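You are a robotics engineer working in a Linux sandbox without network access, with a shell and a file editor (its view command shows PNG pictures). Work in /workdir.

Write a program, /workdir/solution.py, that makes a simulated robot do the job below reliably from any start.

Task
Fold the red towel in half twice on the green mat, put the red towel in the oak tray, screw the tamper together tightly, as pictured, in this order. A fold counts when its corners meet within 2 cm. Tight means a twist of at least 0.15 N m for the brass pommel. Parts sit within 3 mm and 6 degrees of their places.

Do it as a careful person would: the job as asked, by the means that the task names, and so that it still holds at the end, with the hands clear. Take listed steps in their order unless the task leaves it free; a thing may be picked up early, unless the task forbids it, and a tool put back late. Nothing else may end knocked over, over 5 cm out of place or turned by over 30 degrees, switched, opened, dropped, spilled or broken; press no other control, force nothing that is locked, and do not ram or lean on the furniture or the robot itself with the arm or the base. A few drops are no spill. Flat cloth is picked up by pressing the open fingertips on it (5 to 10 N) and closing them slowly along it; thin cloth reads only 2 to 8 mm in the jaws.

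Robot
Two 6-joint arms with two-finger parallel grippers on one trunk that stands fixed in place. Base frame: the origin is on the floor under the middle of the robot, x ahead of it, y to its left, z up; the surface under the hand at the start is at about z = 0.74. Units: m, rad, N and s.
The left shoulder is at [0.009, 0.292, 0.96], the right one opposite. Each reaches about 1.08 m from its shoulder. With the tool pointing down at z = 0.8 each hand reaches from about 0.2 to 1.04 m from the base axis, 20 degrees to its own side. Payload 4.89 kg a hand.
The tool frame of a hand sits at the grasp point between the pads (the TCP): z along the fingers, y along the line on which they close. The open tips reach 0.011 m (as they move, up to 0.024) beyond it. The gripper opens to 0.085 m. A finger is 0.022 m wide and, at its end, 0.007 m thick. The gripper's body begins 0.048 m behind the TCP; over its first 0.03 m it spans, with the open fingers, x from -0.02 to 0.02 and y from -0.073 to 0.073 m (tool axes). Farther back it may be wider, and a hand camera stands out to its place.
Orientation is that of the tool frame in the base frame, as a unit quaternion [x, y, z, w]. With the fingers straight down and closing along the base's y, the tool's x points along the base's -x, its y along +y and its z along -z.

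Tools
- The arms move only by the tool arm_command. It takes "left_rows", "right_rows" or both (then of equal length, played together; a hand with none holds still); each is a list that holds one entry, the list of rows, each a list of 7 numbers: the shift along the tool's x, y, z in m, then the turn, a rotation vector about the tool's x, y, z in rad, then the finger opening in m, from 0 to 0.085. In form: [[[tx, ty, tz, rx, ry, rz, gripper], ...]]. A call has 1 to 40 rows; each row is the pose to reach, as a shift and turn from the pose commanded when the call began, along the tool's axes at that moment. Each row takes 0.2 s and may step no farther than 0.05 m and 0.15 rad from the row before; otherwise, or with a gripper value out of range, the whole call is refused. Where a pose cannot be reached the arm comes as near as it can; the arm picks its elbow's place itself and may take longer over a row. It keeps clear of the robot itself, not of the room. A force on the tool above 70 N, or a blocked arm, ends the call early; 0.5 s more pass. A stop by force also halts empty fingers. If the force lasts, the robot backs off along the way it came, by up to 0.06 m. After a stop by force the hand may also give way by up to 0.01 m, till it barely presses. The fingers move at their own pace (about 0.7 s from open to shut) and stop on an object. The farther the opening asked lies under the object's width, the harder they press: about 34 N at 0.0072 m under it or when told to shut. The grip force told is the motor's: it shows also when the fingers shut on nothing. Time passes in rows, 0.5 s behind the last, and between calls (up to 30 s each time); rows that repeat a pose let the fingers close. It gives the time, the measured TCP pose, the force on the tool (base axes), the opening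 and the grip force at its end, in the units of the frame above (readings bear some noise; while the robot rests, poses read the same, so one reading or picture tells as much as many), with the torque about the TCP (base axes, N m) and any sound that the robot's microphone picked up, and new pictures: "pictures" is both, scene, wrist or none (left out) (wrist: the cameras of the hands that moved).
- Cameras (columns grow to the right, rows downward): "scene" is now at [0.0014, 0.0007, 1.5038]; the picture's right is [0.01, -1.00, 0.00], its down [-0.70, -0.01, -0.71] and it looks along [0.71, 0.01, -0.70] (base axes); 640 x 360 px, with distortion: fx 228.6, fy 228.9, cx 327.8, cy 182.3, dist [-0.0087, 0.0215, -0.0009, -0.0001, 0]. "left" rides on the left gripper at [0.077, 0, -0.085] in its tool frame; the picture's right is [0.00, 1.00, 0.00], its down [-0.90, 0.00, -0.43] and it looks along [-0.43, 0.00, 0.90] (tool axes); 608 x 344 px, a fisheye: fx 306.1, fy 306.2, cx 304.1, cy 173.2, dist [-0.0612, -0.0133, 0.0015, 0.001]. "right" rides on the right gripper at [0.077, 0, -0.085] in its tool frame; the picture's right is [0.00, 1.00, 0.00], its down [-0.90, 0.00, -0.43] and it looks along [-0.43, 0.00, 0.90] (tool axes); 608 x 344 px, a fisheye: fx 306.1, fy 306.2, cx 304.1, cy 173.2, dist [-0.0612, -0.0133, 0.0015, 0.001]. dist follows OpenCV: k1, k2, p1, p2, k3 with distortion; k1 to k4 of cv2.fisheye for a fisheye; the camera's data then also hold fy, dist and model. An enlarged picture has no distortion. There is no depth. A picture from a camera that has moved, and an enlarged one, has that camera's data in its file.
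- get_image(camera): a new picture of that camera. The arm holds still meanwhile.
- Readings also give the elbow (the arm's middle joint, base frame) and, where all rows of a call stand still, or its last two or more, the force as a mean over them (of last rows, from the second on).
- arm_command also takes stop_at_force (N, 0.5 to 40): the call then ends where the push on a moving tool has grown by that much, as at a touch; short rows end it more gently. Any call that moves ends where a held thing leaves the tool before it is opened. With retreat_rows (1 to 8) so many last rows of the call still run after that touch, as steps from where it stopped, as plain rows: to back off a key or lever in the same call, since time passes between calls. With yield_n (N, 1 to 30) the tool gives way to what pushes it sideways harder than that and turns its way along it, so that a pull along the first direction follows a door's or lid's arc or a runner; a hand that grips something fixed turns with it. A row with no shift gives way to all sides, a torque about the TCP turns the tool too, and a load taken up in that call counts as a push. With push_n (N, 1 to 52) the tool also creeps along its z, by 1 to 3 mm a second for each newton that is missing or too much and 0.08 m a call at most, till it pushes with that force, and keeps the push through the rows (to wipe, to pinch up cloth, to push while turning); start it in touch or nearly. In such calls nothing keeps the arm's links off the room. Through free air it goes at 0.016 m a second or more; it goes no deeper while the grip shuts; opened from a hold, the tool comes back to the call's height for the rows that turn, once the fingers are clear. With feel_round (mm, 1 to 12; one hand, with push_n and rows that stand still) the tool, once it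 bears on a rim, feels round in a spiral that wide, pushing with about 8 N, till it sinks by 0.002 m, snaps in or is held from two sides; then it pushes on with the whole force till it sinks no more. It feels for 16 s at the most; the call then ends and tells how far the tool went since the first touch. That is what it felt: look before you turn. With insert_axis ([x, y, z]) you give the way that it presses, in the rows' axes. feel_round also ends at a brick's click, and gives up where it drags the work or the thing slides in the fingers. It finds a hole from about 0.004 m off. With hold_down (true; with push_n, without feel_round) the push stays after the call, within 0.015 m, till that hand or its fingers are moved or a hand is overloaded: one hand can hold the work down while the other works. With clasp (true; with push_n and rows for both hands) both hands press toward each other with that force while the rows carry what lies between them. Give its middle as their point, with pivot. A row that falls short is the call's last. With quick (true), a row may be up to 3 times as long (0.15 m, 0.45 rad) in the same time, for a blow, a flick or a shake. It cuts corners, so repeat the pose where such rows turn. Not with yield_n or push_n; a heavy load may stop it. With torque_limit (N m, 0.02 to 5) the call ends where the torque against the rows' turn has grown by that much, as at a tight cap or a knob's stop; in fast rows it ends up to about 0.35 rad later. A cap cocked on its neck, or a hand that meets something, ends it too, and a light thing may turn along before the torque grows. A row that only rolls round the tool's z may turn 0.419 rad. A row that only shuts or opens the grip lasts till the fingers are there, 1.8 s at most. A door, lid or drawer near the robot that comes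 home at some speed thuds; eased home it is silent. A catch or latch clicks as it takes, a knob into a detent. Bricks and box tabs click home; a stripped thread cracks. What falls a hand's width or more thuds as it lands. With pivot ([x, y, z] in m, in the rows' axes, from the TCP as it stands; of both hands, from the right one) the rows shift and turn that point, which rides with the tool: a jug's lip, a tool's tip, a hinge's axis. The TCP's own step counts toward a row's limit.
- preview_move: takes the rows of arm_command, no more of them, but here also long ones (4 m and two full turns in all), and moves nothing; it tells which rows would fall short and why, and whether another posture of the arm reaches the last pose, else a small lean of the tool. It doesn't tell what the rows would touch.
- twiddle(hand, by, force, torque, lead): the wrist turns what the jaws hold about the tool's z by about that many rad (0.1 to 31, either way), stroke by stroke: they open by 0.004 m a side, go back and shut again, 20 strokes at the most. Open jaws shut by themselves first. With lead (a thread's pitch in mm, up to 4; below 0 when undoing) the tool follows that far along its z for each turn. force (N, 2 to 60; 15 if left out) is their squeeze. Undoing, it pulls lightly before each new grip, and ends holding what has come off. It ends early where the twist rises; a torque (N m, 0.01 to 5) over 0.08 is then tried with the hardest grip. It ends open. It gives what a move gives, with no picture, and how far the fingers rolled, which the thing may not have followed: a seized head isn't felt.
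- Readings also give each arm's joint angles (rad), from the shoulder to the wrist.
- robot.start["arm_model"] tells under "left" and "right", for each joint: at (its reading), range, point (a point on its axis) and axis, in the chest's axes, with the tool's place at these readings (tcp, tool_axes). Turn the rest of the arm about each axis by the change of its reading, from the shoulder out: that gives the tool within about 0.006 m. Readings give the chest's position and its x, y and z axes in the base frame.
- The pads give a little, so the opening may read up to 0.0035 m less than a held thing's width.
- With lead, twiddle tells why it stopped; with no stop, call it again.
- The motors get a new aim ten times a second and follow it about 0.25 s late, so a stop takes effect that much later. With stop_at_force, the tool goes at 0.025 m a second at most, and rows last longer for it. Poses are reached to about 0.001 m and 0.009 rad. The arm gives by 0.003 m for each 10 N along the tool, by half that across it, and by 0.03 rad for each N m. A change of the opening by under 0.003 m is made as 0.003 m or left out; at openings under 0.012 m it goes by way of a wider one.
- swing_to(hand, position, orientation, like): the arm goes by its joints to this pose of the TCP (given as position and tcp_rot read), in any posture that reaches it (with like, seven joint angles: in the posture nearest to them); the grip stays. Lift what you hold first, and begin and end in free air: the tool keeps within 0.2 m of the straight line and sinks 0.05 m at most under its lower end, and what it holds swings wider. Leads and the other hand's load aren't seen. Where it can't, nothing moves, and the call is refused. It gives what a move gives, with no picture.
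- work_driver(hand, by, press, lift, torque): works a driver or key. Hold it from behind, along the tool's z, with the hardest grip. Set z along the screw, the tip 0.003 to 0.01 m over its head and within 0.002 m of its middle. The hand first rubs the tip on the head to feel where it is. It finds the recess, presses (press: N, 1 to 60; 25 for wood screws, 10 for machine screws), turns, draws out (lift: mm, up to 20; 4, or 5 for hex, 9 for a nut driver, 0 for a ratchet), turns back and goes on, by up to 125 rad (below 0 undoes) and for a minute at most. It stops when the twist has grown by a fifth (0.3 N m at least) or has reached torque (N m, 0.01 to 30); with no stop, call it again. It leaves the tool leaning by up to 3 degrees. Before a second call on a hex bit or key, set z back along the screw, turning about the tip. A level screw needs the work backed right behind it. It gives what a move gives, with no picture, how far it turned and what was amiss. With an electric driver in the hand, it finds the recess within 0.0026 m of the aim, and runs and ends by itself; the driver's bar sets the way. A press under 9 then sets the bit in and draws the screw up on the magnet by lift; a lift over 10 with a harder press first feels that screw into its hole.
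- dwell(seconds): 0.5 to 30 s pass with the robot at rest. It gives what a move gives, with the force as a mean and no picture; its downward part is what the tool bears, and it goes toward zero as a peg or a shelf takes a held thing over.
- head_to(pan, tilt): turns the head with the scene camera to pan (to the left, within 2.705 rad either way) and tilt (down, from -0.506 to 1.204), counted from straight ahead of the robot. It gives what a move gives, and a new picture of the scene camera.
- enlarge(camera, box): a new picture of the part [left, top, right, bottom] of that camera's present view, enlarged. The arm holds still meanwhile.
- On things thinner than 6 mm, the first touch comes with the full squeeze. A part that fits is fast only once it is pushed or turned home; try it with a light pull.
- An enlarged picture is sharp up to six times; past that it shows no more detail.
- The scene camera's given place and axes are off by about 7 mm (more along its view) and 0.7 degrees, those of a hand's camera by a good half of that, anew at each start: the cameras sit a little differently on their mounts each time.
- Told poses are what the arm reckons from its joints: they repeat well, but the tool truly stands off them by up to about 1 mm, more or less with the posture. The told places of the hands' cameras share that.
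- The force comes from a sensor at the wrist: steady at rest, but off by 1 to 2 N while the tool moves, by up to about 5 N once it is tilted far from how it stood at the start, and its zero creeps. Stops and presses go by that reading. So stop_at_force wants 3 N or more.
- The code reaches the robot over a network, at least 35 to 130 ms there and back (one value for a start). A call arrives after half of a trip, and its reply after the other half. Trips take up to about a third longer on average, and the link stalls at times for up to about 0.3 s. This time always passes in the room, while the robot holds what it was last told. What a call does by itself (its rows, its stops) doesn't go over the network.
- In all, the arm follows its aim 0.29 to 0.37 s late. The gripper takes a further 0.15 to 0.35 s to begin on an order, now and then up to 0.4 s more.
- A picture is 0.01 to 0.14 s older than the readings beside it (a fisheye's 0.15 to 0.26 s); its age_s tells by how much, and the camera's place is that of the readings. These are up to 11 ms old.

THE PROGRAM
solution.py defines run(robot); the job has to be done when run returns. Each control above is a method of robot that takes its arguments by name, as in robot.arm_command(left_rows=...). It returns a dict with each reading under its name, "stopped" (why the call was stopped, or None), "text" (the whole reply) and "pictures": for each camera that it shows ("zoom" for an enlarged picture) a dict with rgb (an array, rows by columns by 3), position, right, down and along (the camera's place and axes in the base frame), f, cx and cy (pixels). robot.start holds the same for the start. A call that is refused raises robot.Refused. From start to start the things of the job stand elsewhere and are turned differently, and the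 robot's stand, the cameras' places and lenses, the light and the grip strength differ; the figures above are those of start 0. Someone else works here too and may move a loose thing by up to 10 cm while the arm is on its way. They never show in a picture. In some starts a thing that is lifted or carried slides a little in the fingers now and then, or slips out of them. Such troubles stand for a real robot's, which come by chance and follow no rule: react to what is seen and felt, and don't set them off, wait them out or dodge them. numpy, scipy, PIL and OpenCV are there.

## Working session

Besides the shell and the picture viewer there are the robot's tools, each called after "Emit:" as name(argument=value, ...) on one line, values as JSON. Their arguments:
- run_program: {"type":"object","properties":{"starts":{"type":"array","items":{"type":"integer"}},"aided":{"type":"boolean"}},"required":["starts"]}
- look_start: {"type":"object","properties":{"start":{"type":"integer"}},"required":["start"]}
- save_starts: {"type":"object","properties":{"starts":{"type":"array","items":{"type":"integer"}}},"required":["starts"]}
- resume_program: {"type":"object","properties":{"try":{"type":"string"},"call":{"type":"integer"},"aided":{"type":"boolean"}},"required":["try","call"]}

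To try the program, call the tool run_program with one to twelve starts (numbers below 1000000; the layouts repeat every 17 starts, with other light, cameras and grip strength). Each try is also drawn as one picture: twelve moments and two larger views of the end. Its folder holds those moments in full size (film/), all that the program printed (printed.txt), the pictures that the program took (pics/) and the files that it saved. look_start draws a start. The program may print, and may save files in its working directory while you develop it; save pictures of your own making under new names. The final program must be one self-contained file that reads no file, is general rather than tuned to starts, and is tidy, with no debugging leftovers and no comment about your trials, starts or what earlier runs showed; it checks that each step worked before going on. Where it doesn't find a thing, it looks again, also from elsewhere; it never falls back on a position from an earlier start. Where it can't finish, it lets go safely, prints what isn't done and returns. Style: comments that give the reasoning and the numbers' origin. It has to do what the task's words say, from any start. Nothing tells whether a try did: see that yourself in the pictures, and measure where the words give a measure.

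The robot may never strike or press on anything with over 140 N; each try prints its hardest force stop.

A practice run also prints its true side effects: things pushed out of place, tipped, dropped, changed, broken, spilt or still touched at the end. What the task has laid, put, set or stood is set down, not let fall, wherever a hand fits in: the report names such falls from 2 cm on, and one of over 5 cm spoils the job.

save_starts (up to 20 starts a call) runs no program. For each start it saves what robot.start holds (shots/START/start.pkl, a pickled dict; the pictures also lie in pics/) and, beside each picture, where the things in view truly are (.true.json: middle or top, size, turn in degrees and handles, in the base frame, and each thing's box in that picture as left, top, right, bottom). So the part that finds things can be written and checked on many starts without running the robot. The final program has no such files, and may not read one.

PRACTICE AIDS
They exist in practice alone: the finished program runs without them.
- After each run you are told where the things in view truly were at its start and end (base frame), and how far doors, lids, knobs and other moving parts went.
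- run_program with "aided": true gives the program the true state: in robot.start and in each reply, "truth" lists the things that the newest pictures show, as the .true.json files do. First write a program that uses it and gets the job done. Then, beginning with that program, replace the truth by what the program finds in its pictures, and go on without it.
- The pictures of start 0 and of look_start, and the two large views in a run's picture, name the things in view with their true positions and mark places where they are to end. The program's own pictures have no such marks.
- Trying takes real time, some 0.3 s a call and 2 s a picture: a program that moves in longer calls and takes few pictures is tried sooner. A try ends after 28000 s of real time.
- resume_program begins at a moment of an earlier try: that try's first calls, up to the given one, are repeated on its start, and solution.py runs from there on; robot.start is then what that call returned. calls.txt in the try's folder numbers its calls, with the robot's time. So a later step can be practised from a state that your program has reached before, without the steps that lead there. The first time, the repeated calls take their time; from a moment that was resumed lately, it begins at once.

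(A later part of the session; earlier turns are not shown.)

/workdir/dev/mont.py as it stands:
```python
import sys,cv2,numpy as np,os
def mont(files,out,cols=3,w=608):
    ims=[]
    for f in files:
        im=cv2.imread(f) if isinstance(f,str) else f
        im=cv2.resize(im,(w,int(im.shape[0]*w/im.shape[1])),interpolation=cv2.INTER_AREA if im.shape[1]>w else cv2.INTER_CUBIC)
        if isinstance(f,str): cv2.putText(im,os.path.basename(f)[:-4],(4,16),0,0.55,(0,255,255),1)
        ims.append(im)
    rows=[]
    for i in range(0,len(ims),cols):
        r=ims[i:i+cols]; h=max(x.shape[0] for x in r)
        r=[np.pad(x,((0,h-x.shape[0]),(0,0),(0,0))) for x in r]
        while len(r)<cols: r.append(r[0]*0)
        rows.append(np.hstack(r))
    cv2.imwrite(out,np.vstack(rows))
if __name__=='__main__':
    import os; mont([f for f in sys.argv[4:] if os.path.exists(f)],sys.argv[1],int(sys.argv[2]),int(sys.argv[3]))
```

View /workdir/m.png

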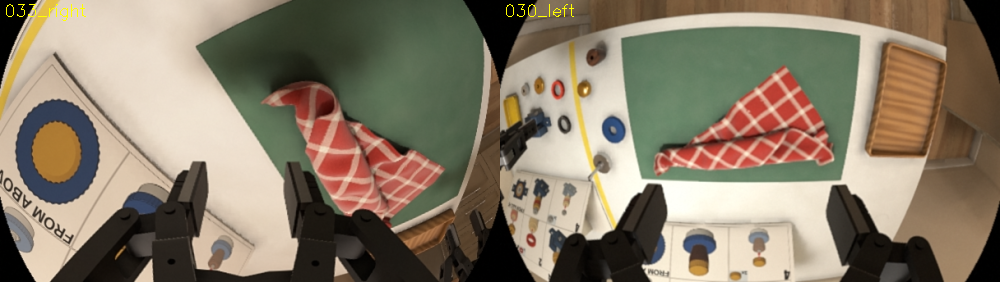

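```bash
cd /workdir/runs; sed -n '112,141p;190,213p' 086_start197/log.txt | cut -c1-200
```

```text
[395s] ironed [[955,-164,746],[955,167,760],[723,185,753],[716,-146,748]] 0.98 [240,233,331,331,419,394] w 65.2 65.5 
[397s] look [[955,-164,746],[955,167,760],[723,185,753],[716,-146,748]] 0.98 [240,233,331,331,419,394] w 85.1 39.5 
  sheet 1.007 box [253, 364] -0.02 d [234, 247] w [355, 352] [718, 193] 5 [713, -162] 7 [953, 181] 2 [960, -171] 9
   preview: left hand would fall short: row 9, 10 (row 9: the arm would meet the other arm; short by 0.038 m and 0.0 rad; another posture of the arm reaches the l
   preview: left hand would fall short: row 16, 17 (row 16: the arm would meet the other arm; short by 0.039 m and 0.0 rad; another posture of the arm reaches the
   preview: left hand would fall short: row 13, 14, 15, 16, 17 (row 13: the arm would meet the other arm; short by 0.04 m and 0.052 rad; another posture of the ar
  ridges [(-0.02, 0.35), (-0.02, 0.35)]
[416s] pinched [[958,-150,748],[959,154,761],[721,169,753],[718,-130,747]] 0.9 [241,239,304,299,397,373] w 2.5 2.5 
  free True
[422s] taut [[713,132,803],[680,121,813],[681,-112,820],[701,-106,821]] 0.09 [239,233,36,21,247,228] w 2.5 2.5 STOP stopped in row 3 (right hand): the force on the tool changed by as much as was asked
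[427s] on mat [[734,137,743],[737,129,763],[733,-98,772],[742,-102,756]] 0.47 [239,227,22,19,237,231] w 2.5 2.8 
  lengths [0.16, 0.167]
[434s] laid [[656,129,730],[651,120,757],[661,-106,768],[673,-110,754]] 0.48 [241,226,29,19,238,231] w 2.5 2.8 
[440s] look [[657,129,730],[650,120,756],[660,-106,767],[673,-110,754]] 0.5 [241,226,28,19,238,231] w 85.1 40.0 
  sheet 0.507 box [183, 256] 0.04 d [179, 178] w [255, 251] [642, 133] 21 [652, -121] 12 [821, 138] 0 [829, -112] 0
  slant 0.004 dd 0.001 endoff 0.003 short 0.004
  pitch 0.45
[450s] clamped [[656,128,730],[650,118,756],[658,-112,762],[667,-114,750]] 0.49 [243,230,28,15,242,233] w 85.1 2.5 
  far 0.038 0.07
[461s] pinched [[657,127,730],[656,117,759],[661,-109,762],[670,-113,749]] 0.47 [241,226,31,16,238,231] w 3.1 2.5 
  twist 0.0
  free True
[467s] over [[657,128,730],[655,122,758],[654,118,761],[669,124,754]] 0.25 [27,5,29,18,33,15] w 3.1 2.8 
[469s] open [[657,128,730],[658,122,759],[654,119,759],[675,120,755]] 0.25 [32,5,30,21,31,18] w 22.4 21.6 
[472s] free [[657,128,730],[655,124,757],[652,121,757],[674,121,752]] 0.25 [29,4,27,23,28,20] w 22.4 21.6 
[483s] ironed [[657,128,730],[655,124,757],[652,121,756],[673,120,752]] 0.25 [28,4,27,21,27,19] w 64.7 21.6 
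[487s] look [[657,128,730],[655,124,757],[652,121,756],[673,120,752]] 0.25 [28,4,27,21,27,19] w 85.1 40.9 
  sheet 0.255 box [184, 130] 0.03 d [179, 178] w [126, 124] [647, 131] 12 [647, 4] 9 [827, 134] 1 [826, 10] 2
  top layer [18.193, -3.795]
MISHAP the second fold is askew
[701s] pinched [[708,191,746],[695,-130,753],[939,-138,754],[952,173,743]] 0.92 [245,244,321,311,402,397] w 2.0 2.5 
  free True
[707s] taut [[698,-112,805],[707,-110,802],[728,129,806],[698,126,810]] 0.08 [238,240,10,30,243,236] w 2.0 2.5 STOP stopped in row 3 (left hand): the force on the tool changed by as much as was asked;
[712s] on mat [[721,-112,751],[721,-112,743],[728,135,743],[726,130,743]] 0.48 [242,247,8,5,247,242] w 2.0 2.5 
  lengths [0.165, 0.173]
[720s] laid [[659,-120,746],[659,-117,736],[663,128,727],[656,121,736]] 0.49 [241,245,10,13,249,238] w 2.0 2.5 
[726s] look [[659,-120,746],[659,-117,736],[663,128,727],[656,121,736]] 0.51 [241,245,10,13,249,238] w 85.1 40.3 
  sheet 0.516 box [185, 259] 0.04 d [179, 184] w [252, 256] [646, 129] 15 [653, -122] 4 [825, 133] 0 [838, -122] 4
  slant 0.004 dd -0.005 endoff -0.003 short 0.004
  pitch 0.45
[736s] clamped [[662,-117,754],[658,-111,745],[663,127,727],[655,120,735]] 0.5 [238,239,12,13,245,231] w 85.1 2.5 
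  far 0.044 0.14
[746s] pinched [[664,-116,756],[658,-111,745],[663,126,728],[662,118,737]] 0.5 [235,238,13,12,244,229] w 0.0 2.5 STOP stopped in row 2 (left hand): the held thing left the tool; the commanded pose is 
[755s] pinched [[665,-116,758],[659,-111,745],[663,126,728],[662,118,737]] 0.5 [235,238,15,12,244,229] w 2.0 2.5 
  twist 0.0
  free True
[762s] over [[656,123,755],[662,125,769],[663,126,729],[663,124,736]] 0.26 [20,40,15,7,27,33] w 2.5 2.5 
[763s] open [[662,124,759],[663,117,772],[663,126,729],[663,124,737]] 0.27 [22,44,15,8,30,36] w 22.4 22.4 
[766s] free [[658,123,740],[652,114,750],[664,126,728],[663,123,732]] 0.27 [9,28,15,5,14,23] w 22.4 22.4 
[778s] ironed [[658,123,740],[651,112,750],[664,126,728],[663,123,732]] 0.28 [9,29,16,5,14,24] w 64.7 22.4 
[781s] look [[658,123,740],[651,112,750],[664,126,728],[663,123,732]] 0.28 [9,29,16,5,14,24] w 85.1 40.3 
  sheet 0.261 box [186, 128] 0.01 d [182, 178] w [128, 126] [652, 130] 12 [652, 1] 4 [834, 129] 1 [831, 3] 1
  top layer [-7.858, -17.045]
MISHAP the second fold is askew
```

```bash
cd /workdir/runs; sed -n '36,49p;136,149p;172,208p' 086_start205/log.txt | cut -c1-200
```

```text
  sheet 0.957 box [251, 358] -0.01 d [235, 242] w [357, 344] [711, 196] 2 [708, -160] 4 [946, 186] 0 [951, -158] 13
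[121s] ironed [[961,175,743],[966,-161,764],[734,-172,748],[716,174,744]] 0.97 [245,233,337,346,415,418] w 65.5 65.3 
[123s] look [[961,175,743],[966,-161,764],[734,-172,748],[716,174,744]] 0.97 [245,233,337,346,415,418] w 85.2 40.1 
  sheet 0.974 box [250, 362] 0.06 d [244, 249] w [350, 352] [716, 174] 1 [733, -176] 3 [960, 178] 4 [982, -173] 7
  ridges [(0.06, 0.42), (0.06, 0.35)]
[140s] pinched [[966,164,743],[966,-149,763],[732,-160,747],[719,162,744]] 0.91 [247,235,314,322,400,398] w 2.4 2.4 
  free True
[146s] taut [[707,131,803],[737,115,813],[707,-111,811],[706,-113,801]] 0.08 [244,228,35,10,242,230] w 1.9 1.9 STOP stopped in row 3 (right hand): the force on the tool changed by as much as was asked
[150s] on mat [[726,131,745],[732,133,743],[735,-112,743],[722,-114,745]] 0.49 [245,245,7,13,243,247] w 2.4 2.4 
  lengths [0.16, 0.163]
[158s] laid [[651,126,732],[664,123,728],[667,-118,741],[653,-119,742]] 0.47 [245,241,14,14,245,243] w 2.4 2.4 
[163s] look [[652,126,731],[664,124,727],[667,-118,741],[653,-119,742]] 0.49 [245,242,13,14,245,244] w 85.2 40.3 
  sheet 0.5 box [183, 255] 0.04 d [172, 182] w [247, 250] [652, 126] 6 [652, -120] 8 [824, 133] 0 [834, -116] 1
MISHAP the first fold is askew
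  sheet 0.975 box [247, 360] 0.08 d [241, 244] w [356, 357] [698, 173] 8 [720, -182] 5 [938, 195] 10 [964, -161] 14
[461s] ironed [[721,-178,743],[704,168,743],[932,181,757],[951,-149,759]] 0.96 [232,229,346,331,417,402] w 64.8 65.5 
[463s] look [[721,-178,743],[704,168,743],[932,181,757],[951,-149,759]] 0.96 [232,229,346,331,417,402] w 84.7 40.3 
  sheet 0.97 box [246, 359] 0.07 d [240, 244] w [355, 348] [698, 172] 8 [720, -182] 4 [938, 190] 4 [964, -156] 6
  ridges [(0.07, 0.28), (0.07, 0.21)]
[475s] pinched [[708,-142,743],[701,152,743],[935,175,753],[943,-135,760]] 0.88 [236,235,294,310,390,376] w 1.9 2.4 
  free True
[481s] taut [[697,-124,848],[715,-95,807],[685,130,809],[719,98,813]] 0.1 [226,227,53,47,257,193] w 1.7 1.9 STOP stopped in row 4 (left hand): the force on the tool changed by as much as was asked; th
[486s] on mat [[787,-141,751],[725,-106,743],[727,130,754],[726,95,743]] 0.52 [244,236,72,37,278,201] w 1.7 1.9 
  lengths [0.162, 0.162]
[493s] laid [[716,-143,751],[655,-108,737],[651,127,746],[658,90,730]] 0.51 [241,235,72,41,278,198] w 1.7 1.9 
[499s] look [[716,-143,751],[656,-107,737],[650,127,744],[658,90,729]] 0.54 [241,234,71,41,278,197] w 85.2 40.1 
  sheet 0.534 box [190, 276] 0.09 d [175, 162] w [260, 249] [647, 130] 11 [683, -128] 14 [822, 134] 0 [844, -114] 1
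MISHAP the first fold is askew
  sheet 0.977 box [249, 364] -0.04 d [240, 236] w [355, 354] [708, 201] 5 [699, -153] 2 [948, 185] 16 [934, -168] 1
[595s] ironed [[939,-160,756],[964,187,752],[725,209,743],[701,-140,743]] 1.0 [239,240,348,350,427,420] w 65.3 64.8 
[597s] look [[939,-160,756],[964,187,752],[725,209,743],[701,-140,743]] 1.0 [239,240,348,350,427,420] w 85.2 40.1 
  sheet 1.005 box [252, 360] -0.07 d [249, 245] w [358, 354] [722, 212] 5 [701, -145] 5 [970, 193] 2 [946, -160] 0
  ridges [(-0.07, 0.35), (-0.07, 0.28)]
[609s] pinched [[944,-145,755],[964,158,752],[724,192,743],[703,-126,743]] 0.9 [242,243,304,319,403,386] w 1.7 2.4 
  free True
[615s] taut [[719,123,789],[690,126,819],[706,-107,815],[698,-111,805]] 0.1 [235,234,42,13,232,238] w 1.7 2.4 STOP stopped in row 3 (right hand): the force on the tool changed by as much as was asked;
[620s] on mat [[713,125,743],[739,134,755],[725,-108,746],[738,-114,760]] 0.5 [241,243,30,20,233,248] w 1.7 2.9 
  lengths [0.172, 0.161]
[627s] laid [[654,129,728],[674,137,754],[651,-103,744],[664,-110,757]] 0.49 [241,241,34,20,233,247] w 1.7 2.9 
[632s] look [[654,129,728],[674,137,754],[651,-103,744],[664,-110,757]] 0.49 [241,241,34,20,233,247] w 85.2 40.8 
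  sheet 0.501 box [180, 255] -0.01 d [179, 181] w [259, 242] [653, 141] 17 [648, -117] 16 [831, 129] 1 [829, -112] 0
  slant -0.006 dd -0.002 endoff 0.003 short 0.007
  pitch 0.45
[642s] clamped [[653,128,728],[674,137,753],[653,-99,764],[662,-114,758]] 0.5 [244,237,34,18,230,251] w 85.2 2.4 
  far -0.007 0.07
[652s] pinched [[656,128,729],[677,135,754],[652,-98,763],[662,-114,757]] 0.5 [244,235,33,20,229,249] w 1.9 2.4 
  twist 0.0
  free True
[659s] over [[656,128,729],[677,139,753],[647,114,768],[658,135,758]] 0.25 [30,42,34,26,42,20] w 1.9 2.4 
[661s] open [[656,128,729],[675,140,752],[650,113,774],[657,129,752]] 0.26 [23,43,32,28,48,21] w 22.1 21.6 
[664s] free [[655,128,730],[675,140,752],[642,114,749],[657,132,745]] 0.26 [16,42,32,24,27,21] w 22.1 21.6 
[674s] ironed [[654,128,731],[674,143,746],[639,116,743],[656,131,730]] 0.27 [4,44,29,26,23,27] w 65.5 21.6 
[678s] look [[654,128,731],[674,143,746],[639,116,743],[656,131,730]] 0.27 [4,44,29,26,23,27] w 85.2 40.3 
  sheet 0.256 box [194, 134] 0.09 d [200, 170] w [125, 134] [635, 138] 23 [657, 14] 9 [834, 159] 26 [827, 24] 0
MISHAP the second fold is askew
[683s] look [[654,128,731],[674,143,746],[639,116,743],[656,131,730]] 0.27 [4,44,29,26,23,27] w 85.2 40.3 
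  pair [0.801, 0.156] [0.703, 0.015] 0.698 0.0 hem 0.0 cost 0.785 [-0.31, 2.51]
  refine left [0.801, 0.156] [0.806, 0.149] yaw -0.314 nod 0.0
  refine right [0.703, 0.015] [0.683, 0.022] yaw 2.51 nod 0.0
[696s] pinched [[656,123,731],[674,142,746],[644,115,754],[653,118,744]] 0.22 [14,41,30,14,27,32] w 2.4 3.1 
HARDSTOP 698.5 stopped in row 8 (right hand): the force on the tool passed its limit at 80 N (the readings are from after the stop) (hand on the other arm); the comm
[698s] STOPPED [[680,54,856],[712,51,841],[676,86,885],[683,80,889]] 0.2 [42,67,35,10,43,63] w 2.4 3.1 STOP stopped in row 8 (right hand): the force on the tool passed its limit at 80 N (the readings 
MISHAP a hand was stopped while it carried the towel
  one hand left
[706s] hangs [[807,-182,928],[828,-124,917],[834,-84,1031],[841,-59,1048]] 0.13 [175,121,63,31,145,147] w 2.4 40.3 
```

```bash
cd /workdir/runs; for s in 200 201; do echo == $s; grep -nE "\] (taut|on mat|laid|look|clamped|over|free|ironed|hangs|shut|over tray|END)|top layer|sheet|slant" 086_start$s/log.txt | tail -32 | cut -c1-170; done
```

```text
== 200
82:[270s] laid [[828,75,752],[827,-247,750],[618,-261,743],[610,91,743]] 0.93 [219,210,322,352,396,402] w 2.1 1.5 
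83:[277s] look [[843,80,765],[834,-249,753],[618,-261,743],[610,91,743]] 0.95 [234,217,329,352,409,407] w 84.9 39.9 
84:  sheet 0.981 box [249, 368] -0.0 d [247, 236] w [359, 367] [610, 92] 0 [615, -266] 5 [858, 101] 10 [852, -266] 15
85:[290s] ironed [[857,91,748],[852,-252,755],[618,-261,743],[610,91,743]] 0.98 [247,234,343,352,425,420] w 65.7 64.8 
86:[292s] look [[857,91,748],[852,-252,755],[618,-261,743],[610,91,743]] 0.98 [247,234,343,352,425,420] w 85.2 39.9 
87:  sheet 0.997 box [253, 364] 0.0 d [244, 248] w [358, 361] [612, 94] 0 [616, -264] 4 [857, 101] 3 [864, -259] 8
92:[324s] taut [[585,40,806],[631,33,825],[608,-187,804],[614,-200,802]] 0.08 [242,222,50,14,228,235] w 2.4 2.4 STOP stopped in row 4 (right hand): the force on the tool 
93:[328s] on mat [[622,37,756],[638,46,743],[627,-198,743],[622,-208,744]] 0.48 [245,244,22,11,235,255] w 2.4 2.4 
95:[336s] laid [[550,35,749],[567,44,739],[561,-201,738],[554,-211,738]] 0.49 [246,245,22,12,237,255] w 2.4 2.4 
96:[341s] look [[549,35,749],[567,44,739],[561,-201,738],[554,-211,738]] 0.52 [246,245,22,12,237,255] w 85.2 40.5 
97:  sheet 0.522 box [185, 258] 0.02 d [183, 181] w [257, 251] [546, 49] 12 [553, -208] 5 [729, 44] 2 [734, -207] 0
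98:  slant 0.006 dd 0.003 endoff 0.004 short 0.004
100:[351s] clamped [[549,35,749],[567,44,739],[561,-199,753],[554,-208,756]] 0.52 [243,243,22,12,234,253] w 85.2 2.4 
105:[371s] over [[554,39,751],[569,45,741],[563,36,768],[555,42,770]] 0.24 [19,29,19,10,19,32] w 7.2 2.4 
107:[375s] free [[553,39,748],[569,45,741],[562,32,749],[558,47,750]] 0.25 [10,17,18,16,11,14] w 21.9 22.5 
108:[390s] ironed [[554,38,748],[569,45,741],[555,26,748],[558,45,751]] 0.26 [9,25,18,19,12,15] w 65.7 22.5 
109:[393s] look [[554,38,748],[569,45,741],[555,26,748],[558,45,751]] 0.26 [9,25,18,19,12,15] w 85.2 40.5 
110:  sheet 0.262 box [184, 131] 0.01 d [181, 183] w [126, 130] [551, 45] 5 [551, -81] 6 [733, 47] 5 [734, -82] 7
111:  top layer [-3.779, -12.098]
114:[407s] clamped [[560,37,756],[569,39,741],[558,22,759],[561,41,762]] 0.26 [7,27,18,19,15,23] w 3.9 40.5 
115:[411s] hangs [[786,23,967],[783,25,950],[787,9,970],[792,27,970]] 0.08 [8,26,17,19,14,22] w 3.9 40.5 
116:[415s] laid [[639,37,769],[643,35,747],[639,22,771],[643,40,772]] 0.25 [6,28,22,18,15,25] w 3.9 40.5 
118:[419s] shut [[637,35,772],[643,36,748],[638,20,773],[642,39,774]] 0.25 [7,30,25,19,15,26] w 3.9 40.5 
119:[424s] over tray [[781,287,992],[780,290,972],[784,271,993],[787,290,993]] 0.09 [7,29,20,19,16,22] w 3.9 40.5 
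121:[430s] laid [[636,282,766],[637,273,747],[638,267,772],[646,283,772]] 0.25 [12,26,21,18,16,28] w 3.9 40.5 
123:[433s] free [[622,282,756],[632,288,747],[626,264,754],[628,283,761]] 0.27 [8,26,15,20,19,15] w 20.1 40.5 
125:[437s] look [[622,282,756],[632,288,747],[626,264,754],[628,283,761]] 0.27 [8,26,15,20,19,15] w 85.2 40.5 
126:  sheet 0.286 box [198, 145] 0.13 d [184, 192] w [128, 128] [618, 286] 0 [627, 157] 8 [800, 317] 1 [817, 190] 0
128:[449s] ironed [[622,282,755],[633,288,747],[626,264,754],[628,284,759]] 0.27 [7,26,15,21,18,14] w 64.8 40.5 
130:[452s] look [[622,282,755],[633,288,747],[626,264,754],[628,284,759]] 0.27 [7,26,15,21,18,14] w 85.2 40.5 
131:  sheet 0.276 box [198, 146] 0.13 d [182, 195] w [128, 127] [622, 285] 3 [626, 156] 9 [802, 316] 8 [818, 190] 0
132:[452s] END [[622,282,755],[633,288,747],[626,264,754],[628,284,759]] 0.27 [7,26,15,21,18,14] w 85.2 40.5 
== 201
155:[584s] ironed [[621,192,743],[617,-157,743],[860,-156,743],[843,161,758]] 0.96 [225,243,349,318,422,390] w 80.3 80.3 
156:[587s] look [[621,192,743],[617,-157,743],[860,-156,743],[843,161,758]] 0.96 [225,243,349,318,422,390] w 85.2 40.4 
157:  sheet 0.997 box [251, 360] -0.01 d [241, 245] w [357, 352] [621, 195] 2 [617, -162] 4 [863, 185] 16 [863, -167] 8
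158:[599s] ironed [[621,192,743],[617,-157,743],[861,-158,743],[862,176,759]] 0.97 [242,244,349,334,424,414] w 65.7 65.3 
159:[602s] look [[621,192,743],[617,-157,743],[861,-158,743],[862,176,759]] 0.97 [242,244,349,334,424,414] w 85.2 40.0 
160:  sheet 1.003 box [253, 359] -0.03 d [247, 245] w [356, 351] [622, 195] 2 [618, -160] 3 [869, 186] 2 [863, -165] 6
164:[626s] taut [[604,-104,802],[595,-88,824],[611,143,801],[578,126,807]] 0.08 [232,233,29,38,247,215] w 2.0 2.3 STOP stopped in row 4 (right hand): the force on the too
165:[631s] on mat [[622,-104,743],[640,-88,750],[629,145,746],[628,132,762]] 0.48 [237,233,25,21,249,221] w 2.0 2.3 
167:[639s] laid [[551,-107,740],[568,-88,747],[554,142,736],[549,129,755]] 0.5 [236,231,26,24,249,218] w 2.0 2.3 
168:[645s] look [[551,-107,740],[568,-88,747],[554,143,736],[549,129,755]] 0.53 [236,232,26,24,250,218] w 85.2 40.4 
169:  sheet 0.517 box [184, 256] 0.01 d [180, 184] w [252, 252] [547, 144] 13 [547, -107] 8 [727, 142] 1 [732, -109] 2
170:  slant 0.014 dd -0.005 endoff -0.005 short 0.002
172:[656s] clamped [[553,-105,757],[572,-88,750],[553,142,737],[549,129,755]] 0.52 [234,231,26,23,248,218] w 85.2 2.3 
177:[677s] over [[555,143,761],[570,137,759],[558,143,738],[555,133,756]] 0.26 [11,25,16,21,23,16] w 2.0 2.3 
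179:[682s] free [[558,144,756],[569,138,750],[556,143,737],[551,137,750]] 0.26 [12,19,14,15,19,18] w 22.0 22.4 
180:[696s] ironed [[558,143,756],[569,137,750],[556,143,737],[551,137,750]] 0.26 [11,19,14,15,19,18] w 64.7 22.4 
181:[700s] look [[558,143,756],[569,137,750],[556,143,737],[551,137,750]] 0.26 [11,19,14,15,19,18] w 84.8 40.4 
182:  sheet 0.26 box [184, 128] -0.05 d [181, 177] w [128, 126] [552, 148] 8 [546, 19] 5 [733, 138] 2 [723, 12] 2
183:  top layer [1.225, -5.598]
186:[714s] clamped [[560,146,760],[569,137,755],[560,142,753],[551,140,757]] 0.26 [11,10,14,10,8,18] w 4.4 40.4 
187:[719s] hangs [[788,134,970],[793,126,961],[784,129,965],[779,127,972]] 0.09 [12,10,13,9,8,18] w 4.0 40.4 
188:[723s] laid [[640,146,773],[648,138,765],[639,142,766],[632,140,773]] 0.25 [10,10,14,10,8,18] w 4.0 40.4 
190:[726s] shut [[640,146,775],[646,137,766],[639,141,766],[631,139,774]] 0.25 [11,8,14,11,10,17] w 4.0 40.4 
191:[732s] over tray [[800,383,996],[804,375,987],[799,379,989],[792,377,998]] 0.09 [10,7,13,12,8,16] w 4.0 40.4 
193:[737s] laid [[658,411,769],[663,400,763],[654,405,760],[650,405,771]] 0.25 [10,11,13,12,12,16] w 4.4 40.4 
195:[741s] free [[647,410,759],[658,400,754],[643,404,752],[639,404,755]] 0.26 [11,16,16,5,10,19] w 20.4 40.4 
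197:[744s] look [[647,410,759],[658,400,754],[643,404,752],[639,404,755]] 0.26 [11,16,16,5,10,19] w 85.2 40.4 
198:  sheet 0.263 box [188, 139] -0.11 d [181, 181] w [126, 128] [636, 415] 10 [623, 289] 4 [816, 392] 5 [803, 264] 5
200:[757s] ironed [[644,422,760],[654,408,753],[639,418,751],[636,419,753]] 0.26 [11,18,19,4,11,21] w 65.3 40.4 
202:[759s] look [[644,422,760],[654,408,753],[639,418,751],[636,419,753]] 0.26 [11,18,19,4,11,21] w 85.2 40.4 
203:  sheet 0.256 box [180, 134] -0.13 d [170, 178] w [120, 132] [638, 421] 1 [620, 302] 0 [807, 402] 1 [795, 270] 3
204:[759s] END [[644,422,760],[654,408,753],[639,418,751],[636,419,753]] 0.26 [11,18,19,4,11,21] w 85.2 40.4 
```

```bash
cd /workdir/runs; grep -n -B8 -A6 HARDSTOP 086_start201/log.txt | cut -c1-230; cat 086_start205/printed.txt | tail -20
```

```text
258-   near pommel U0.71 e1 tilt 0
259-[1216s/2631] gripped [858, -343, 764] w 32.4 Fz 2.6 Tz 0.01 pommel [1, 0, -15] 149 tilt 0 
260-[1222s/2642] set down [683, -56, 766] w 32.4 Fz 0.0 Tz 0.01 pommel [1, 0, -15] 144 tilt 0 
261-   near pommel U0.85 e1 tilt 0
262-[1238s/2659] gripped [684, -57, 766] w 34.1 Fz 0.4 Tz 0.01 pommel [0, 1, -15] 144 tilt 0 
263-[1246s/2669] centred [683, -57, 766] w 32.4 Fz -0.0 Tz 0.0 pommel [0, 0, -15] 144 tilt 0 
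264-[1252s/2679] on: short -0.2 miss [-0.5  0.6  0. ] [765, 42, 831] w 32.4 Fz 0.2 Tz 0.01 pommel [0, 0, -15] 144 tilt 0 g disc [0, 0, -52] 88 tilt 0 
265-[1261s/2689] shoulder 82.1 [765, 43, 848] w 22.0 Fz 0.2 Tz 0.01 g disc [0, -1, -69] 88 tilt 0 collar [0, -1, -86] 55 tilt 0 t grip [0, -1, -63] -178 tilt 0 pommel [0, -1, -32] 144 tilt 0 
266:HARDSTOP 1264.2 stopped in row 1 (right hand): the force on the tool passed its limit at 70 N (the readings are from after the stop); the commanded pose is now the me
267-[1275s/2711] rolled [765, 43, 831] w 34.1 Fz 3.2 Tz 0.02 pommel [0, -1, -16] -108 tilt 0 g disc [0, -1, -52] 87 tilt 0 
268-[1288s/2729] rolled [765, 43, 831] w 34.1 Fz 4.5 Tz 0.01 pommel [1, 0, -17] 0 tilt 0 g disc [1, 0, -52] 85 tilt 0 
269-[1302s/2750] rolled [765, 43, 830] w 34.1 Fz 5.4 Tz 0.01 pommel [0, 0, -17] 108 tilt 0 g disc [0, 0, -51] 85 tilt 0 
270-[1316s/2771] rolled [765, 43, 829] w 34.1 Fz 3.5 Tz 0.01 pommel [0, 0, -17] -145 tilt 0 g disc [0, 0, -50] 85 tilt 0 
271-[1329s/2789] rolled [765, 42, 828] w 34.1 Fz 0.0 Tz 0.01 pommel [1, 0, -16] 92 tilt 0 g disc [1, 0, -49] 44 tilt 0 
272-stopped: the twist at the wrist rose to the torque asked for
the first fold is askew; trying again
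the first fold is askew; trying again
the second fold is askew; trying again
a hand was stopped while it carried the towel; trying again
Not finished, because cap: the towel is not folded and in the tray and the tamper is not screwed together.
```

```bash
cd /workdir; cat dev/outcomes.py; cat dev/corners.py; ls runs | cut -d_ -f1 | sort | uniq -c | awk '$1>=6' | tr '\n' ' '
```

```text
import re,sys,glob,numpy as np,ast,collections
rows=[]
for d in sys.argv[1:]:
    try: L=open(d+'/log.txt').read().split('\n')
    except: continue
    C=None; share=None; pend=None
    for l in L:
        if m:=re.match(r'\[\d+s\] look (\[\[.*?\]\]) (\S+)',l):
            C=np.array(ast.literal_eval(m[1]))/1000; lo=float(m[2])
            if pend and pend.get('laid'): pend['next']=lo; rows.append(pend)
            pend=None; share=lo
        elif m:=re.match(r'\s+pair (\[.*?\]) (\[.*?\]) (\S+) (\S+) hem (\S+)',l):
            if C is None: continue
            a,b=np.array(ast.literal_eval(m[1])),np.array(ast.literal_eval(m[2]))
            da,db=[np.linalg.norm(C[:,:2]-p,axis=1) for p in (a,b)]
            i,j=da.argmin(),db.argmin()
            kind={frozenset((0,3)):'short',frozenset((1,2)):'short',frozenset((0,1)):'long',frozenset((2,3)):'long'}.get(frozenset((i,j)),'same' if i==j else 'diag')
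            pend=dict(run=d[5:],kind=kind,d=sorted([da.min(),db.min()]),apart=np.linalg.norm(a-b),hem=float(m[5]),share=share,c=(float(m[3]),float(m[4])))
        elif pend and (m:=re.match(r'\s+span (\S+) length (\S+)',l)): pend['span']=float(m[1]); pend['length']=float(m[2]); pend['laid']=True
g=collections.defaultdict(list)
for r in rows:
    k=(r['kind'],0 if r['d'][1]<0.012 else 1 if r['d'][1]<0.025 else 2 if r['d'][1]<0.045 else 3, 'hi' if r['share']>0.72 else 'lo')
    g[k].append(r)
for k in sorted(g):
    v=g[k]; print(k,len(v),'apart',np.round(np.percentile([r['apart'] for r in v],[10,50,90])*1000),'span',np.round(np.percentile([r['span'] for r in v],[10,50,90])*1000),'next',sorted(int(100*r['next']) for r in v))
print()
for r in sorted(rows,key=lambda r:r['hem']):
    if r['kind']=='long' and r['d'][1]<0.025 and r['share']<0.72: print(f"{r['hem']:.2f}:{r['next']:.2f}/{r['apart']*1000:.0f}/{r['span']*1000:.0f}",end=' ')
import re,sys,ast,numpy as np,itertools
names=['NL','NR','FL','FR']
def md(C,k): return int(max(np.linalg.norm((a-b)[:k]) for a,b in itertools.combinations(C,2)))
for d in sys.argv[1:]:
    L=open(d+'/log.txt').read().split('\n'); st=None
    for l in L:
        m=re.match(r'\[\d+s\] ([a-zA-Z ]+) (\[\[.*?\]\])',l)
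        if m: tag,C=m[1],np.array(ast.literal_eval(m[2]))
        if m2:=re.match(r'\s+sheet .* (\[.*?\]) (\d+) (\[.*?\]) (\d+) (\[.*?\]) (\d+) (\[.*?\]) (\d+)$',l):
            sheet=[(np.array(ast.literal_eval(m2[2*k+1])),int(m2[2*k+2])) for k in range(4)]
            if st: st['looks'].append(C[st['ids']])
        if 'ridges' in l:
            ids=[int(np.linalg.norm(C[:,:2]-p,axis=1).argmin()) for p,_ in sheet]
            st=dict(ids=ids,looks=[],txt=' '.join(f"{n}{'*' if i%2 else ' '}b{b:<2d}z{C[i,2]-743:<2d}" for n,i,(p,b) in zip(names,ids,sheet)))
        if st and (l.startswith('MISHAP') or (m and tag=='END')):
            out=''
            for k,S in enumerate(st['looks'][:4]):
                if k==0: out+=f" | f1 N{int(np.linalg.norm((S[0]-S[1])[:2])):2d} F{int(np.linalg.norm((S[2]-S[3])[:2])):2d}"
                else:
                    off=np.linalg.norm(S[:,:2]-np.median(S[:,:2],0),axis=1).astype(int)
                    out+=f" | {md(S,2):2d}/{md(S,3):2d} o{off.tolist()} z{(S[:,2]-S[:,2].min()).tolist()}".replace(', ',',')
            print(f"{d[5:].replace('start',''):8s}",st['txt'],out,'' if l[0]=='[' else l[-16:]); st=None
      6 005       8 007      12 044       8 060       6 061       8 063       8 064       8 065      12 066      12 067      12 069      12 074      12 080      12 081      12 086 
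```

```bash
cd /workdir; python3 dev/corners.py runs/074_* runs/080_* runs/081_* runs/086_* | cut -c1-190
```

```text
074_160  NL*b5 z14 NR b3 z0  FL b3 z1  FR*b3 z12  | f1 N 3 F16 | 19/35 o[6,5,13,4] z[9,34,5,0] | 23/26 o[4,10,13,4] z[0,15,3,0] | 21/23 o[7,8,13,5] z[0,9,0,0] 
074_161  NL b3 z0  NR*b2 z0  FL*b0 z0  FR b4 z3   | f1 N19 F46 st fold is askew
074_161  NL*b6 z0  NR b2 z8  FL b0 z12 FR*b5 z13  | f1 N 5 F 8 | 11/30 o[2,3,6,7] z[26,28,19,0] | 11/16 o[4,4,2,7] z[12,12,7,0] | 12/16 o[4,4,3,7] z[11,11,6,0] 
074_163  NL b3 z0  NR*b6 z5  FL*b10z2  FR b3 z11  | f1 N10 F15 | 17/28 o[9,6,6,8] z[22,24,10,0] | 11/30 o[5,2,4,7] z[24,29,11,0] | 84/85 o[6,69,7,16] z[3,0,3,13] lded in the tray
074_164  NL*b4 z1  NR b4 z0  FL b5 z0  FR*b6 z12  | f1 N15 F 8 | 21/24 o[9,12,5,5] z[15,18,9,0] | 35/38 o[6,14,6,25] z[19,16,10,0] | 39/40 o[7,12,6,30] z[8,9,0,0] 
074_165  NL*b6 z10 NR b3 z0  FL b0 z10 FR*b3 z16  | f1 N 7 F15 |  9/31 o[1,5,1,6] z[7,30,7,0] | 11/21 o[4,6,3,5] z[0,18,2,0] | 10/20 o[3,5,2,4] z[0,18,1,0] 
074_166  NL b4 z0  NR*b2 z0  FL*b3 z17 FR b1 z12  | f1 N 7 F16 | 13/28 o[3,2,2,9] z[25,25,24,0] | 10/13 o[2,6,4,5] z[11,11,9,0] |  9/12 o[2,5,4,5] z[9,10,8,0] 
074_167  NL b5 z0  NR*b0 z0  FL*b9 z3  FR b3 z11  | f1 N 6 F15 |  8/26 o[3,0,2,6] z[25,26,11,0] |  5/15 o[1,2,1,4] z[13,14,2,0] |  6/12 o[0,3,2,3] z[11,11,1,0] 
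074_169  NL b0 z0  NR*b7 z0  FL*b1 z7  FR b2 z1   | f1 N 8 F 9 | 15/19 o[3,6,4,8] z[10,11,7,0] | 17/18 o[2,11,6,6] z[8,7,4,0] | 16/17 o[3,10,5,6] z[7,7,4,0] 
074_171  NL b6 z0  NR*b4 z0  FL*b4 z17 FR b1 z0   | f1 N18 F33 st fold is askew
074_171  NL b6 z0  NR*b7 z3  FL*b3 z9  FR b6 z1   | f1 N 7 F10 |  5/22 o[3,4,1,2] z[16,22,12,0] | 11/21 o[2,7,1,3] z[12,18,10,0] |  9/19 o[2,6,1,3] z[10,17,9,0] 
074_172  NL*b8 z0  NR b6 z0  FL b1 z4  FR*b5 z17  | f1 N15 F15 | 26/32 o[17,9,11,5] z[30,23,12,0] | 60/61 o[10,2,12,55] z[11,7,0,0] | 66/66 o[8,3,11,62] z[9,8,0,0] 
080_173  NL*b0 z0  NR b2 z4  FL b1 z8  FR*b2 z0   t of the fingers
080_173  NL*b7 z4  NR b2 z8  FL b6 z3  FR*b3 z19  | f1 N13 F11 | 16/47 o[9,6,7,4] z[43,46,21,0] | 20/33 o[5,6,8,14] z[21,26,8,0] | 20/29 o[5,3,5,16] z[22,22,7,0] 
080_175  NL b3 z0  NR*b1 z2  FL*b1 z19 FR b3 z0   | f1 N 2 F11 | 11/19 o[3,4,3,7] z[12,15,15,0] |  9/13 o[2,4,2,4] z[8,10,10,0] |  9/12 o[3,5,3,3] z[7,9,8,0] 
080_176  NL b3 z6  NR*b5 z0  FL*b7 z6  FR b4 z1   | f1 N 5 F 3 | 15/15 o[7,4,7,7] z[0,7,3,0] | 11/23 o[5,3,8,1] z[21,23,22,0] | 27/27 o[5,1,11,15] z[3,6,5,0] 
080_177  NL b3 z0  NR*b1 z3  FL*b8 z1  FR b3 z0   | f1 N 2 F10 |  9/22 o[1,2,6,4] z[19,21,6,0] | 11/18 o[3,4,4,6] z[13,15,2,0] |  9/14 o[3,4,5,5] z[9,11,2,0] 
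080_178  NL b4 z0  NR*b1 z1  FL*b9 z1  FR b1 z0   | f1 N 5 F14 | 17/21 o[2,7,11,10] z[15,12,1,0] nd fold is askew
080_179  NL b3 z4  NR*b5 z3  FL*b3 z14 FR b2 z10  | f1 N 9 F14 | 12/31 o[2,6,2,7] z[25,29,24,0] | 14/21 o[2,9,2,5] z[11,16,9,0] | 12/18 o[2,7,2,5] z[10,14,8,0] 
080_180  NL*b1 z0  NR b1 z1  FL b4 z5  FR*b4 z1   | f1 N11 F 0 | 16/25 o[2,13,2,2] z[7,20,3,0] | 17/21 o[2,14,3,3] z[5,12,2,0] | 18/21 o[2,14,3,4] z[4,11,2,0] 
080_181  NL b2 z13 NR*b7 z0  FL*b2 z13 FR b2 z10  | f1 N10 F15 | 25/28 o[3,14,3,12] z[7,12,12,0] nd fold is askew
080_182  NL b3 z0  NR*b3 z0  FL*b4 z10 FR b5 z0   | f1 N24 F 5 | 24/31 o[3,20,1,3] z[22,20,7,0] | 29/30 o[4,24,2,6] z[15,5,2,0] lded in the tray
080_183  NL b3 z4  NR*b5 z0  FL*b10z4  FR b1 z6   | f1 N10 F12 | 19/25 o[2,10,3,8] z[20,17,9,0] nd fold is askew
080_184  NL*b10z6  NR b2 z5  FL b3 z11 FR*b1 z7   | f1 N10 F 5 |  7/29 o[0,5,1,2] z[14,29,13,0] | 11/20 o[1,9,1,2] z[5,17,6,0] |  9/15 o[1,7,2,3] z[4,13,5,0] 
081_185  NL b2 z6  NR*b8 z0  FL*b8 z2  FR b2 z10  | f1 N 6 F10 st fold is askew
081_186  NL*b3 z6  NR b3 z5  FL b5 z7  FR*b8 z13  | f1 N 4 F12 | 15/30 o[2,8,5,7] z[14,27,12,0] | 14/17 o[1,12,1,1] z[9,13,7,0] | 14/16 o[2,12,2,1] z[8,13,6,0] 
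081_187  NL b2 z4  NR*b3 z0  FL*b0 z15 FR b5 z2   | f1 N 4 F 7 |  2/15 o[0,1,0,0] z[14,15,12,0] | 17/24 o[3,2,3,14] z[17,20,14,0] | 27/28 o[3,2,2,24] z[6,9,3,0] 
081_190  NL*b0 z0  NR b1 z0  FL b0 z0  FR*b1 z1   | f1 N 4 F 8 | 11/13 o[7,3,2,5] z[0,8,0,0] | 10/11 o[3,6,2,2] z[2,8,1,0] | 10/11 o[3,7,2,3] z[2,8,1,0] 
081_191  NL b3 z0  NR*b4 z3  FL*b0 z9  FR b3 z5   | f1 N 6 F 7 |  5/21 o[1,3,1,1] z[20,21,13,0] |  7/12 o[3,2,4,2] z[10,11,4,0] lded in the tray
081_191  NL b3 z4  NR*b2 z13 FL*b9 z1  FR b3 z0   t of the fingers
081_192  NL b3 z0  NR*b1 z15 FL*b0 z15 FR b5 z0   | f1 N 4 F14 |  8/18 o[3,3,3,4] z[16,17,8,0] | 14/25 o[3,6,3,8] z[19,21,11,0] | 11/19 o[1,4,2,8] z[14,16,6,0] 
081_193  NL*b2 z0  NR b3 z4  FL b2 z6  FR*b3 z22  | f1 N18 F 9 | 33/35 o[21,5,12,5] z[13,18,23,0] | 31/31 o[11,6,20,6] z[7,11,10,0] | 32/32 o[11,7,20,7] z[6,9,9,0] lded in the tray
081_193  NL b2 z0  NR*b4 z3  FL*b4 z0  FR b6 z1   ld not get there
081_193  NL b2 z0  NR*b4 z3  FL*b3 z0  FR b3 z0   ld not get there
081_193  NL b2 z0  NR*b5 z3  FL*b3 z0  FR b3 z0   ld not get there
081_193  NL b2 z0  NR*b5 z3  FL*b2 z0  FR b5 z0   ld not get there
081_193  NL b2 z0  NR*b5 z3  FL*b2 z0  FR b3 z0   ld not get there
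081_193  NL b3 z0  NR*b5 z3  FL*b2 z0  FR b4 z0   ld not get there
081_193  NL b2 z0  NR*b5 z3  FL*b1 z0  FR b3 z0   ld not get there
081_193  NL b2 z0  NR*b5 z3  FL*b1 z0  FR b4 z0    were not caught
081_195  NL*b1 z0  NR b2 z0  FL b6 z5  FR*b1 z9   | f1 N 2 F 5 | 10/15 o[8,2,2,1] z[10,15,3,0] |  7/10 o[5,2,0,0] z[7,10,1,0] |  7/10 o[5,1,0,0] z[7,10,1,0] 
086_185  NL*b6 z15 NR b3 z0  FL b2 z0  FR*b2 z16  | f1 N 6 F 3 | 25/32 o[6,16,10,9] z[16,21,10,0] | 32/32 o[8,18,9,14] z[2,5,12,0] lded in the tray
086_197  NL b5 z10 NR*b7 z5  FL*b2 z17 FR b9 z3   | f1 N13 F11 | 21/28 o[4,17,1,5] z[26,22,27,0] nd fold is askew
086_197  NL b2 z2  NR*b0 z11 FL*b7 z0  FR b5 z10  | f1 N 3 F 9 | 19/29 o[2,14,2,4] z[12,22,4,0] nd fold is askew
086_198  NL b4 z-2 NR*b3 z18 FL*b9 z1  FR b0 z0   | f1 N15 F12 | 17/34 o[9,9,3,8] z[19,30,5,0] | 20/33 o[8,15,2,4] z[17,28,1,0] | 13/25 o[8,8,2,2] z[12,23,2,0] 
086_199  NL b4 z0  NR*b2 z0  FL*b9 z5  FR b2 z0   | f1 N 2 F11 | 15/22 o[4,7,7,8] z[18,16,4,0] | 11/19 o[1,7,1,4] z[19,16,1,0] | 12/17 o[1,8,1,3] z[14,12,1,0] 
086_200  NL*b0 z0  NR b4 z0  FL b3 z5  FR*b8 z12  | f1 N12 F20 | 23/24 o[3,15,4,12] z[10,7,7,0] | 24/25 o[1,18,5,7] z[14,7,9,0] | 25/25 o[1,19,5,7] z[12,7,8,0] 
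086_201  NL b4 z0  NR*b2 z0  FL*b4 z19 FR b6 z0   | f1 N18 F22 | 16/23 o[10,7,4,7] z[20,18,18,0] nd fold is askew
086_201  NL b2 z0  NR*b3 z0  FL*b2 z16 FR b6 z0   | f1 N25 F14 | 18/19 o[3,12,6,3] z[19,13,13,0] | 19/19 o[6,13,6,2] z[7,2,3,0] | 21/21 o[4,16,5,2] z[9,2,2,0] 
086_202  NL b4 z0  NR*b8 z2  FL*b7 z2  FR b3 z5   | f1 N 9 F12 | 14/28 o[6,2,2,9] z[25,25,12,0] |  9/17 o[2,5,5,2] z[15,15,2,0] |  9/17 o[3,4,5,3] z[14,15,2,0] 
086_203  NL*b5 z0  NR b2 z15 FL b2 z9  FR*b5 z8   | f1 N14 F 5 | 14/28 o[5,9,3,3] z[23,26,15,0] | 16/21 o[2,11,2,5] z[16,13,8,0] | 15/20 o[3,10,3,5] z[16,13,7,0] 
086_204  NL*b7 z7  NR b1 z4  FL b6 z0  FR*b10z1   | f1 N 8 F13 | 15/21 o[4,4,3,12] z[2,16,0,0] | 11/18 o[1,9,1,3] z[4,15,1,0] | 11/18 o[3,8,2,4] z[8,16,2,0] 
086_205  NL*b1 z1  NR b3 z5  FL b4 z0  FR*b7 z21  | f1 N14 F12 st fold is askew
086_205  NL*b8 z0  NR b4 z0  FL b4 z14 FR*b6 z16  | f1 N69 F37 st fold is askew
086_205  NL b5 z0  NR*b5 z0  FL*b2 z9  FR b0 z13  | f1 N14 F21 | 44/44 o[20,1,23,1] z[13,0,16,1] nd fold is askew
086_210  NL b4 z0  NR*b8 z7  FL*b4 z16 FR b3 z5   | f1 N13 F18 | 15/25 o[5,9,2,6] z[18,21,18,0] | 11/18 o[3,9,2,2] z[13,17,9,0] lded in the tray
086_210  NL*b6 z0  NR b2 z0  FL b4 z3  FR*b10z0   t of the fingers
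```

```bash
cd /workdir/runs; python3 ../dev/mont.py /workdir/m.png 3 420 $(ls 086_start200/d*_w.jpg | tail -3) $(ls 086_start201/d*_w.jpg | tail -3) $(ls 086_start197/d*_w.jpg | tail -2) $(ls 086_start185/d*_w.jpg | head -1)
```

```text
(no output)
```

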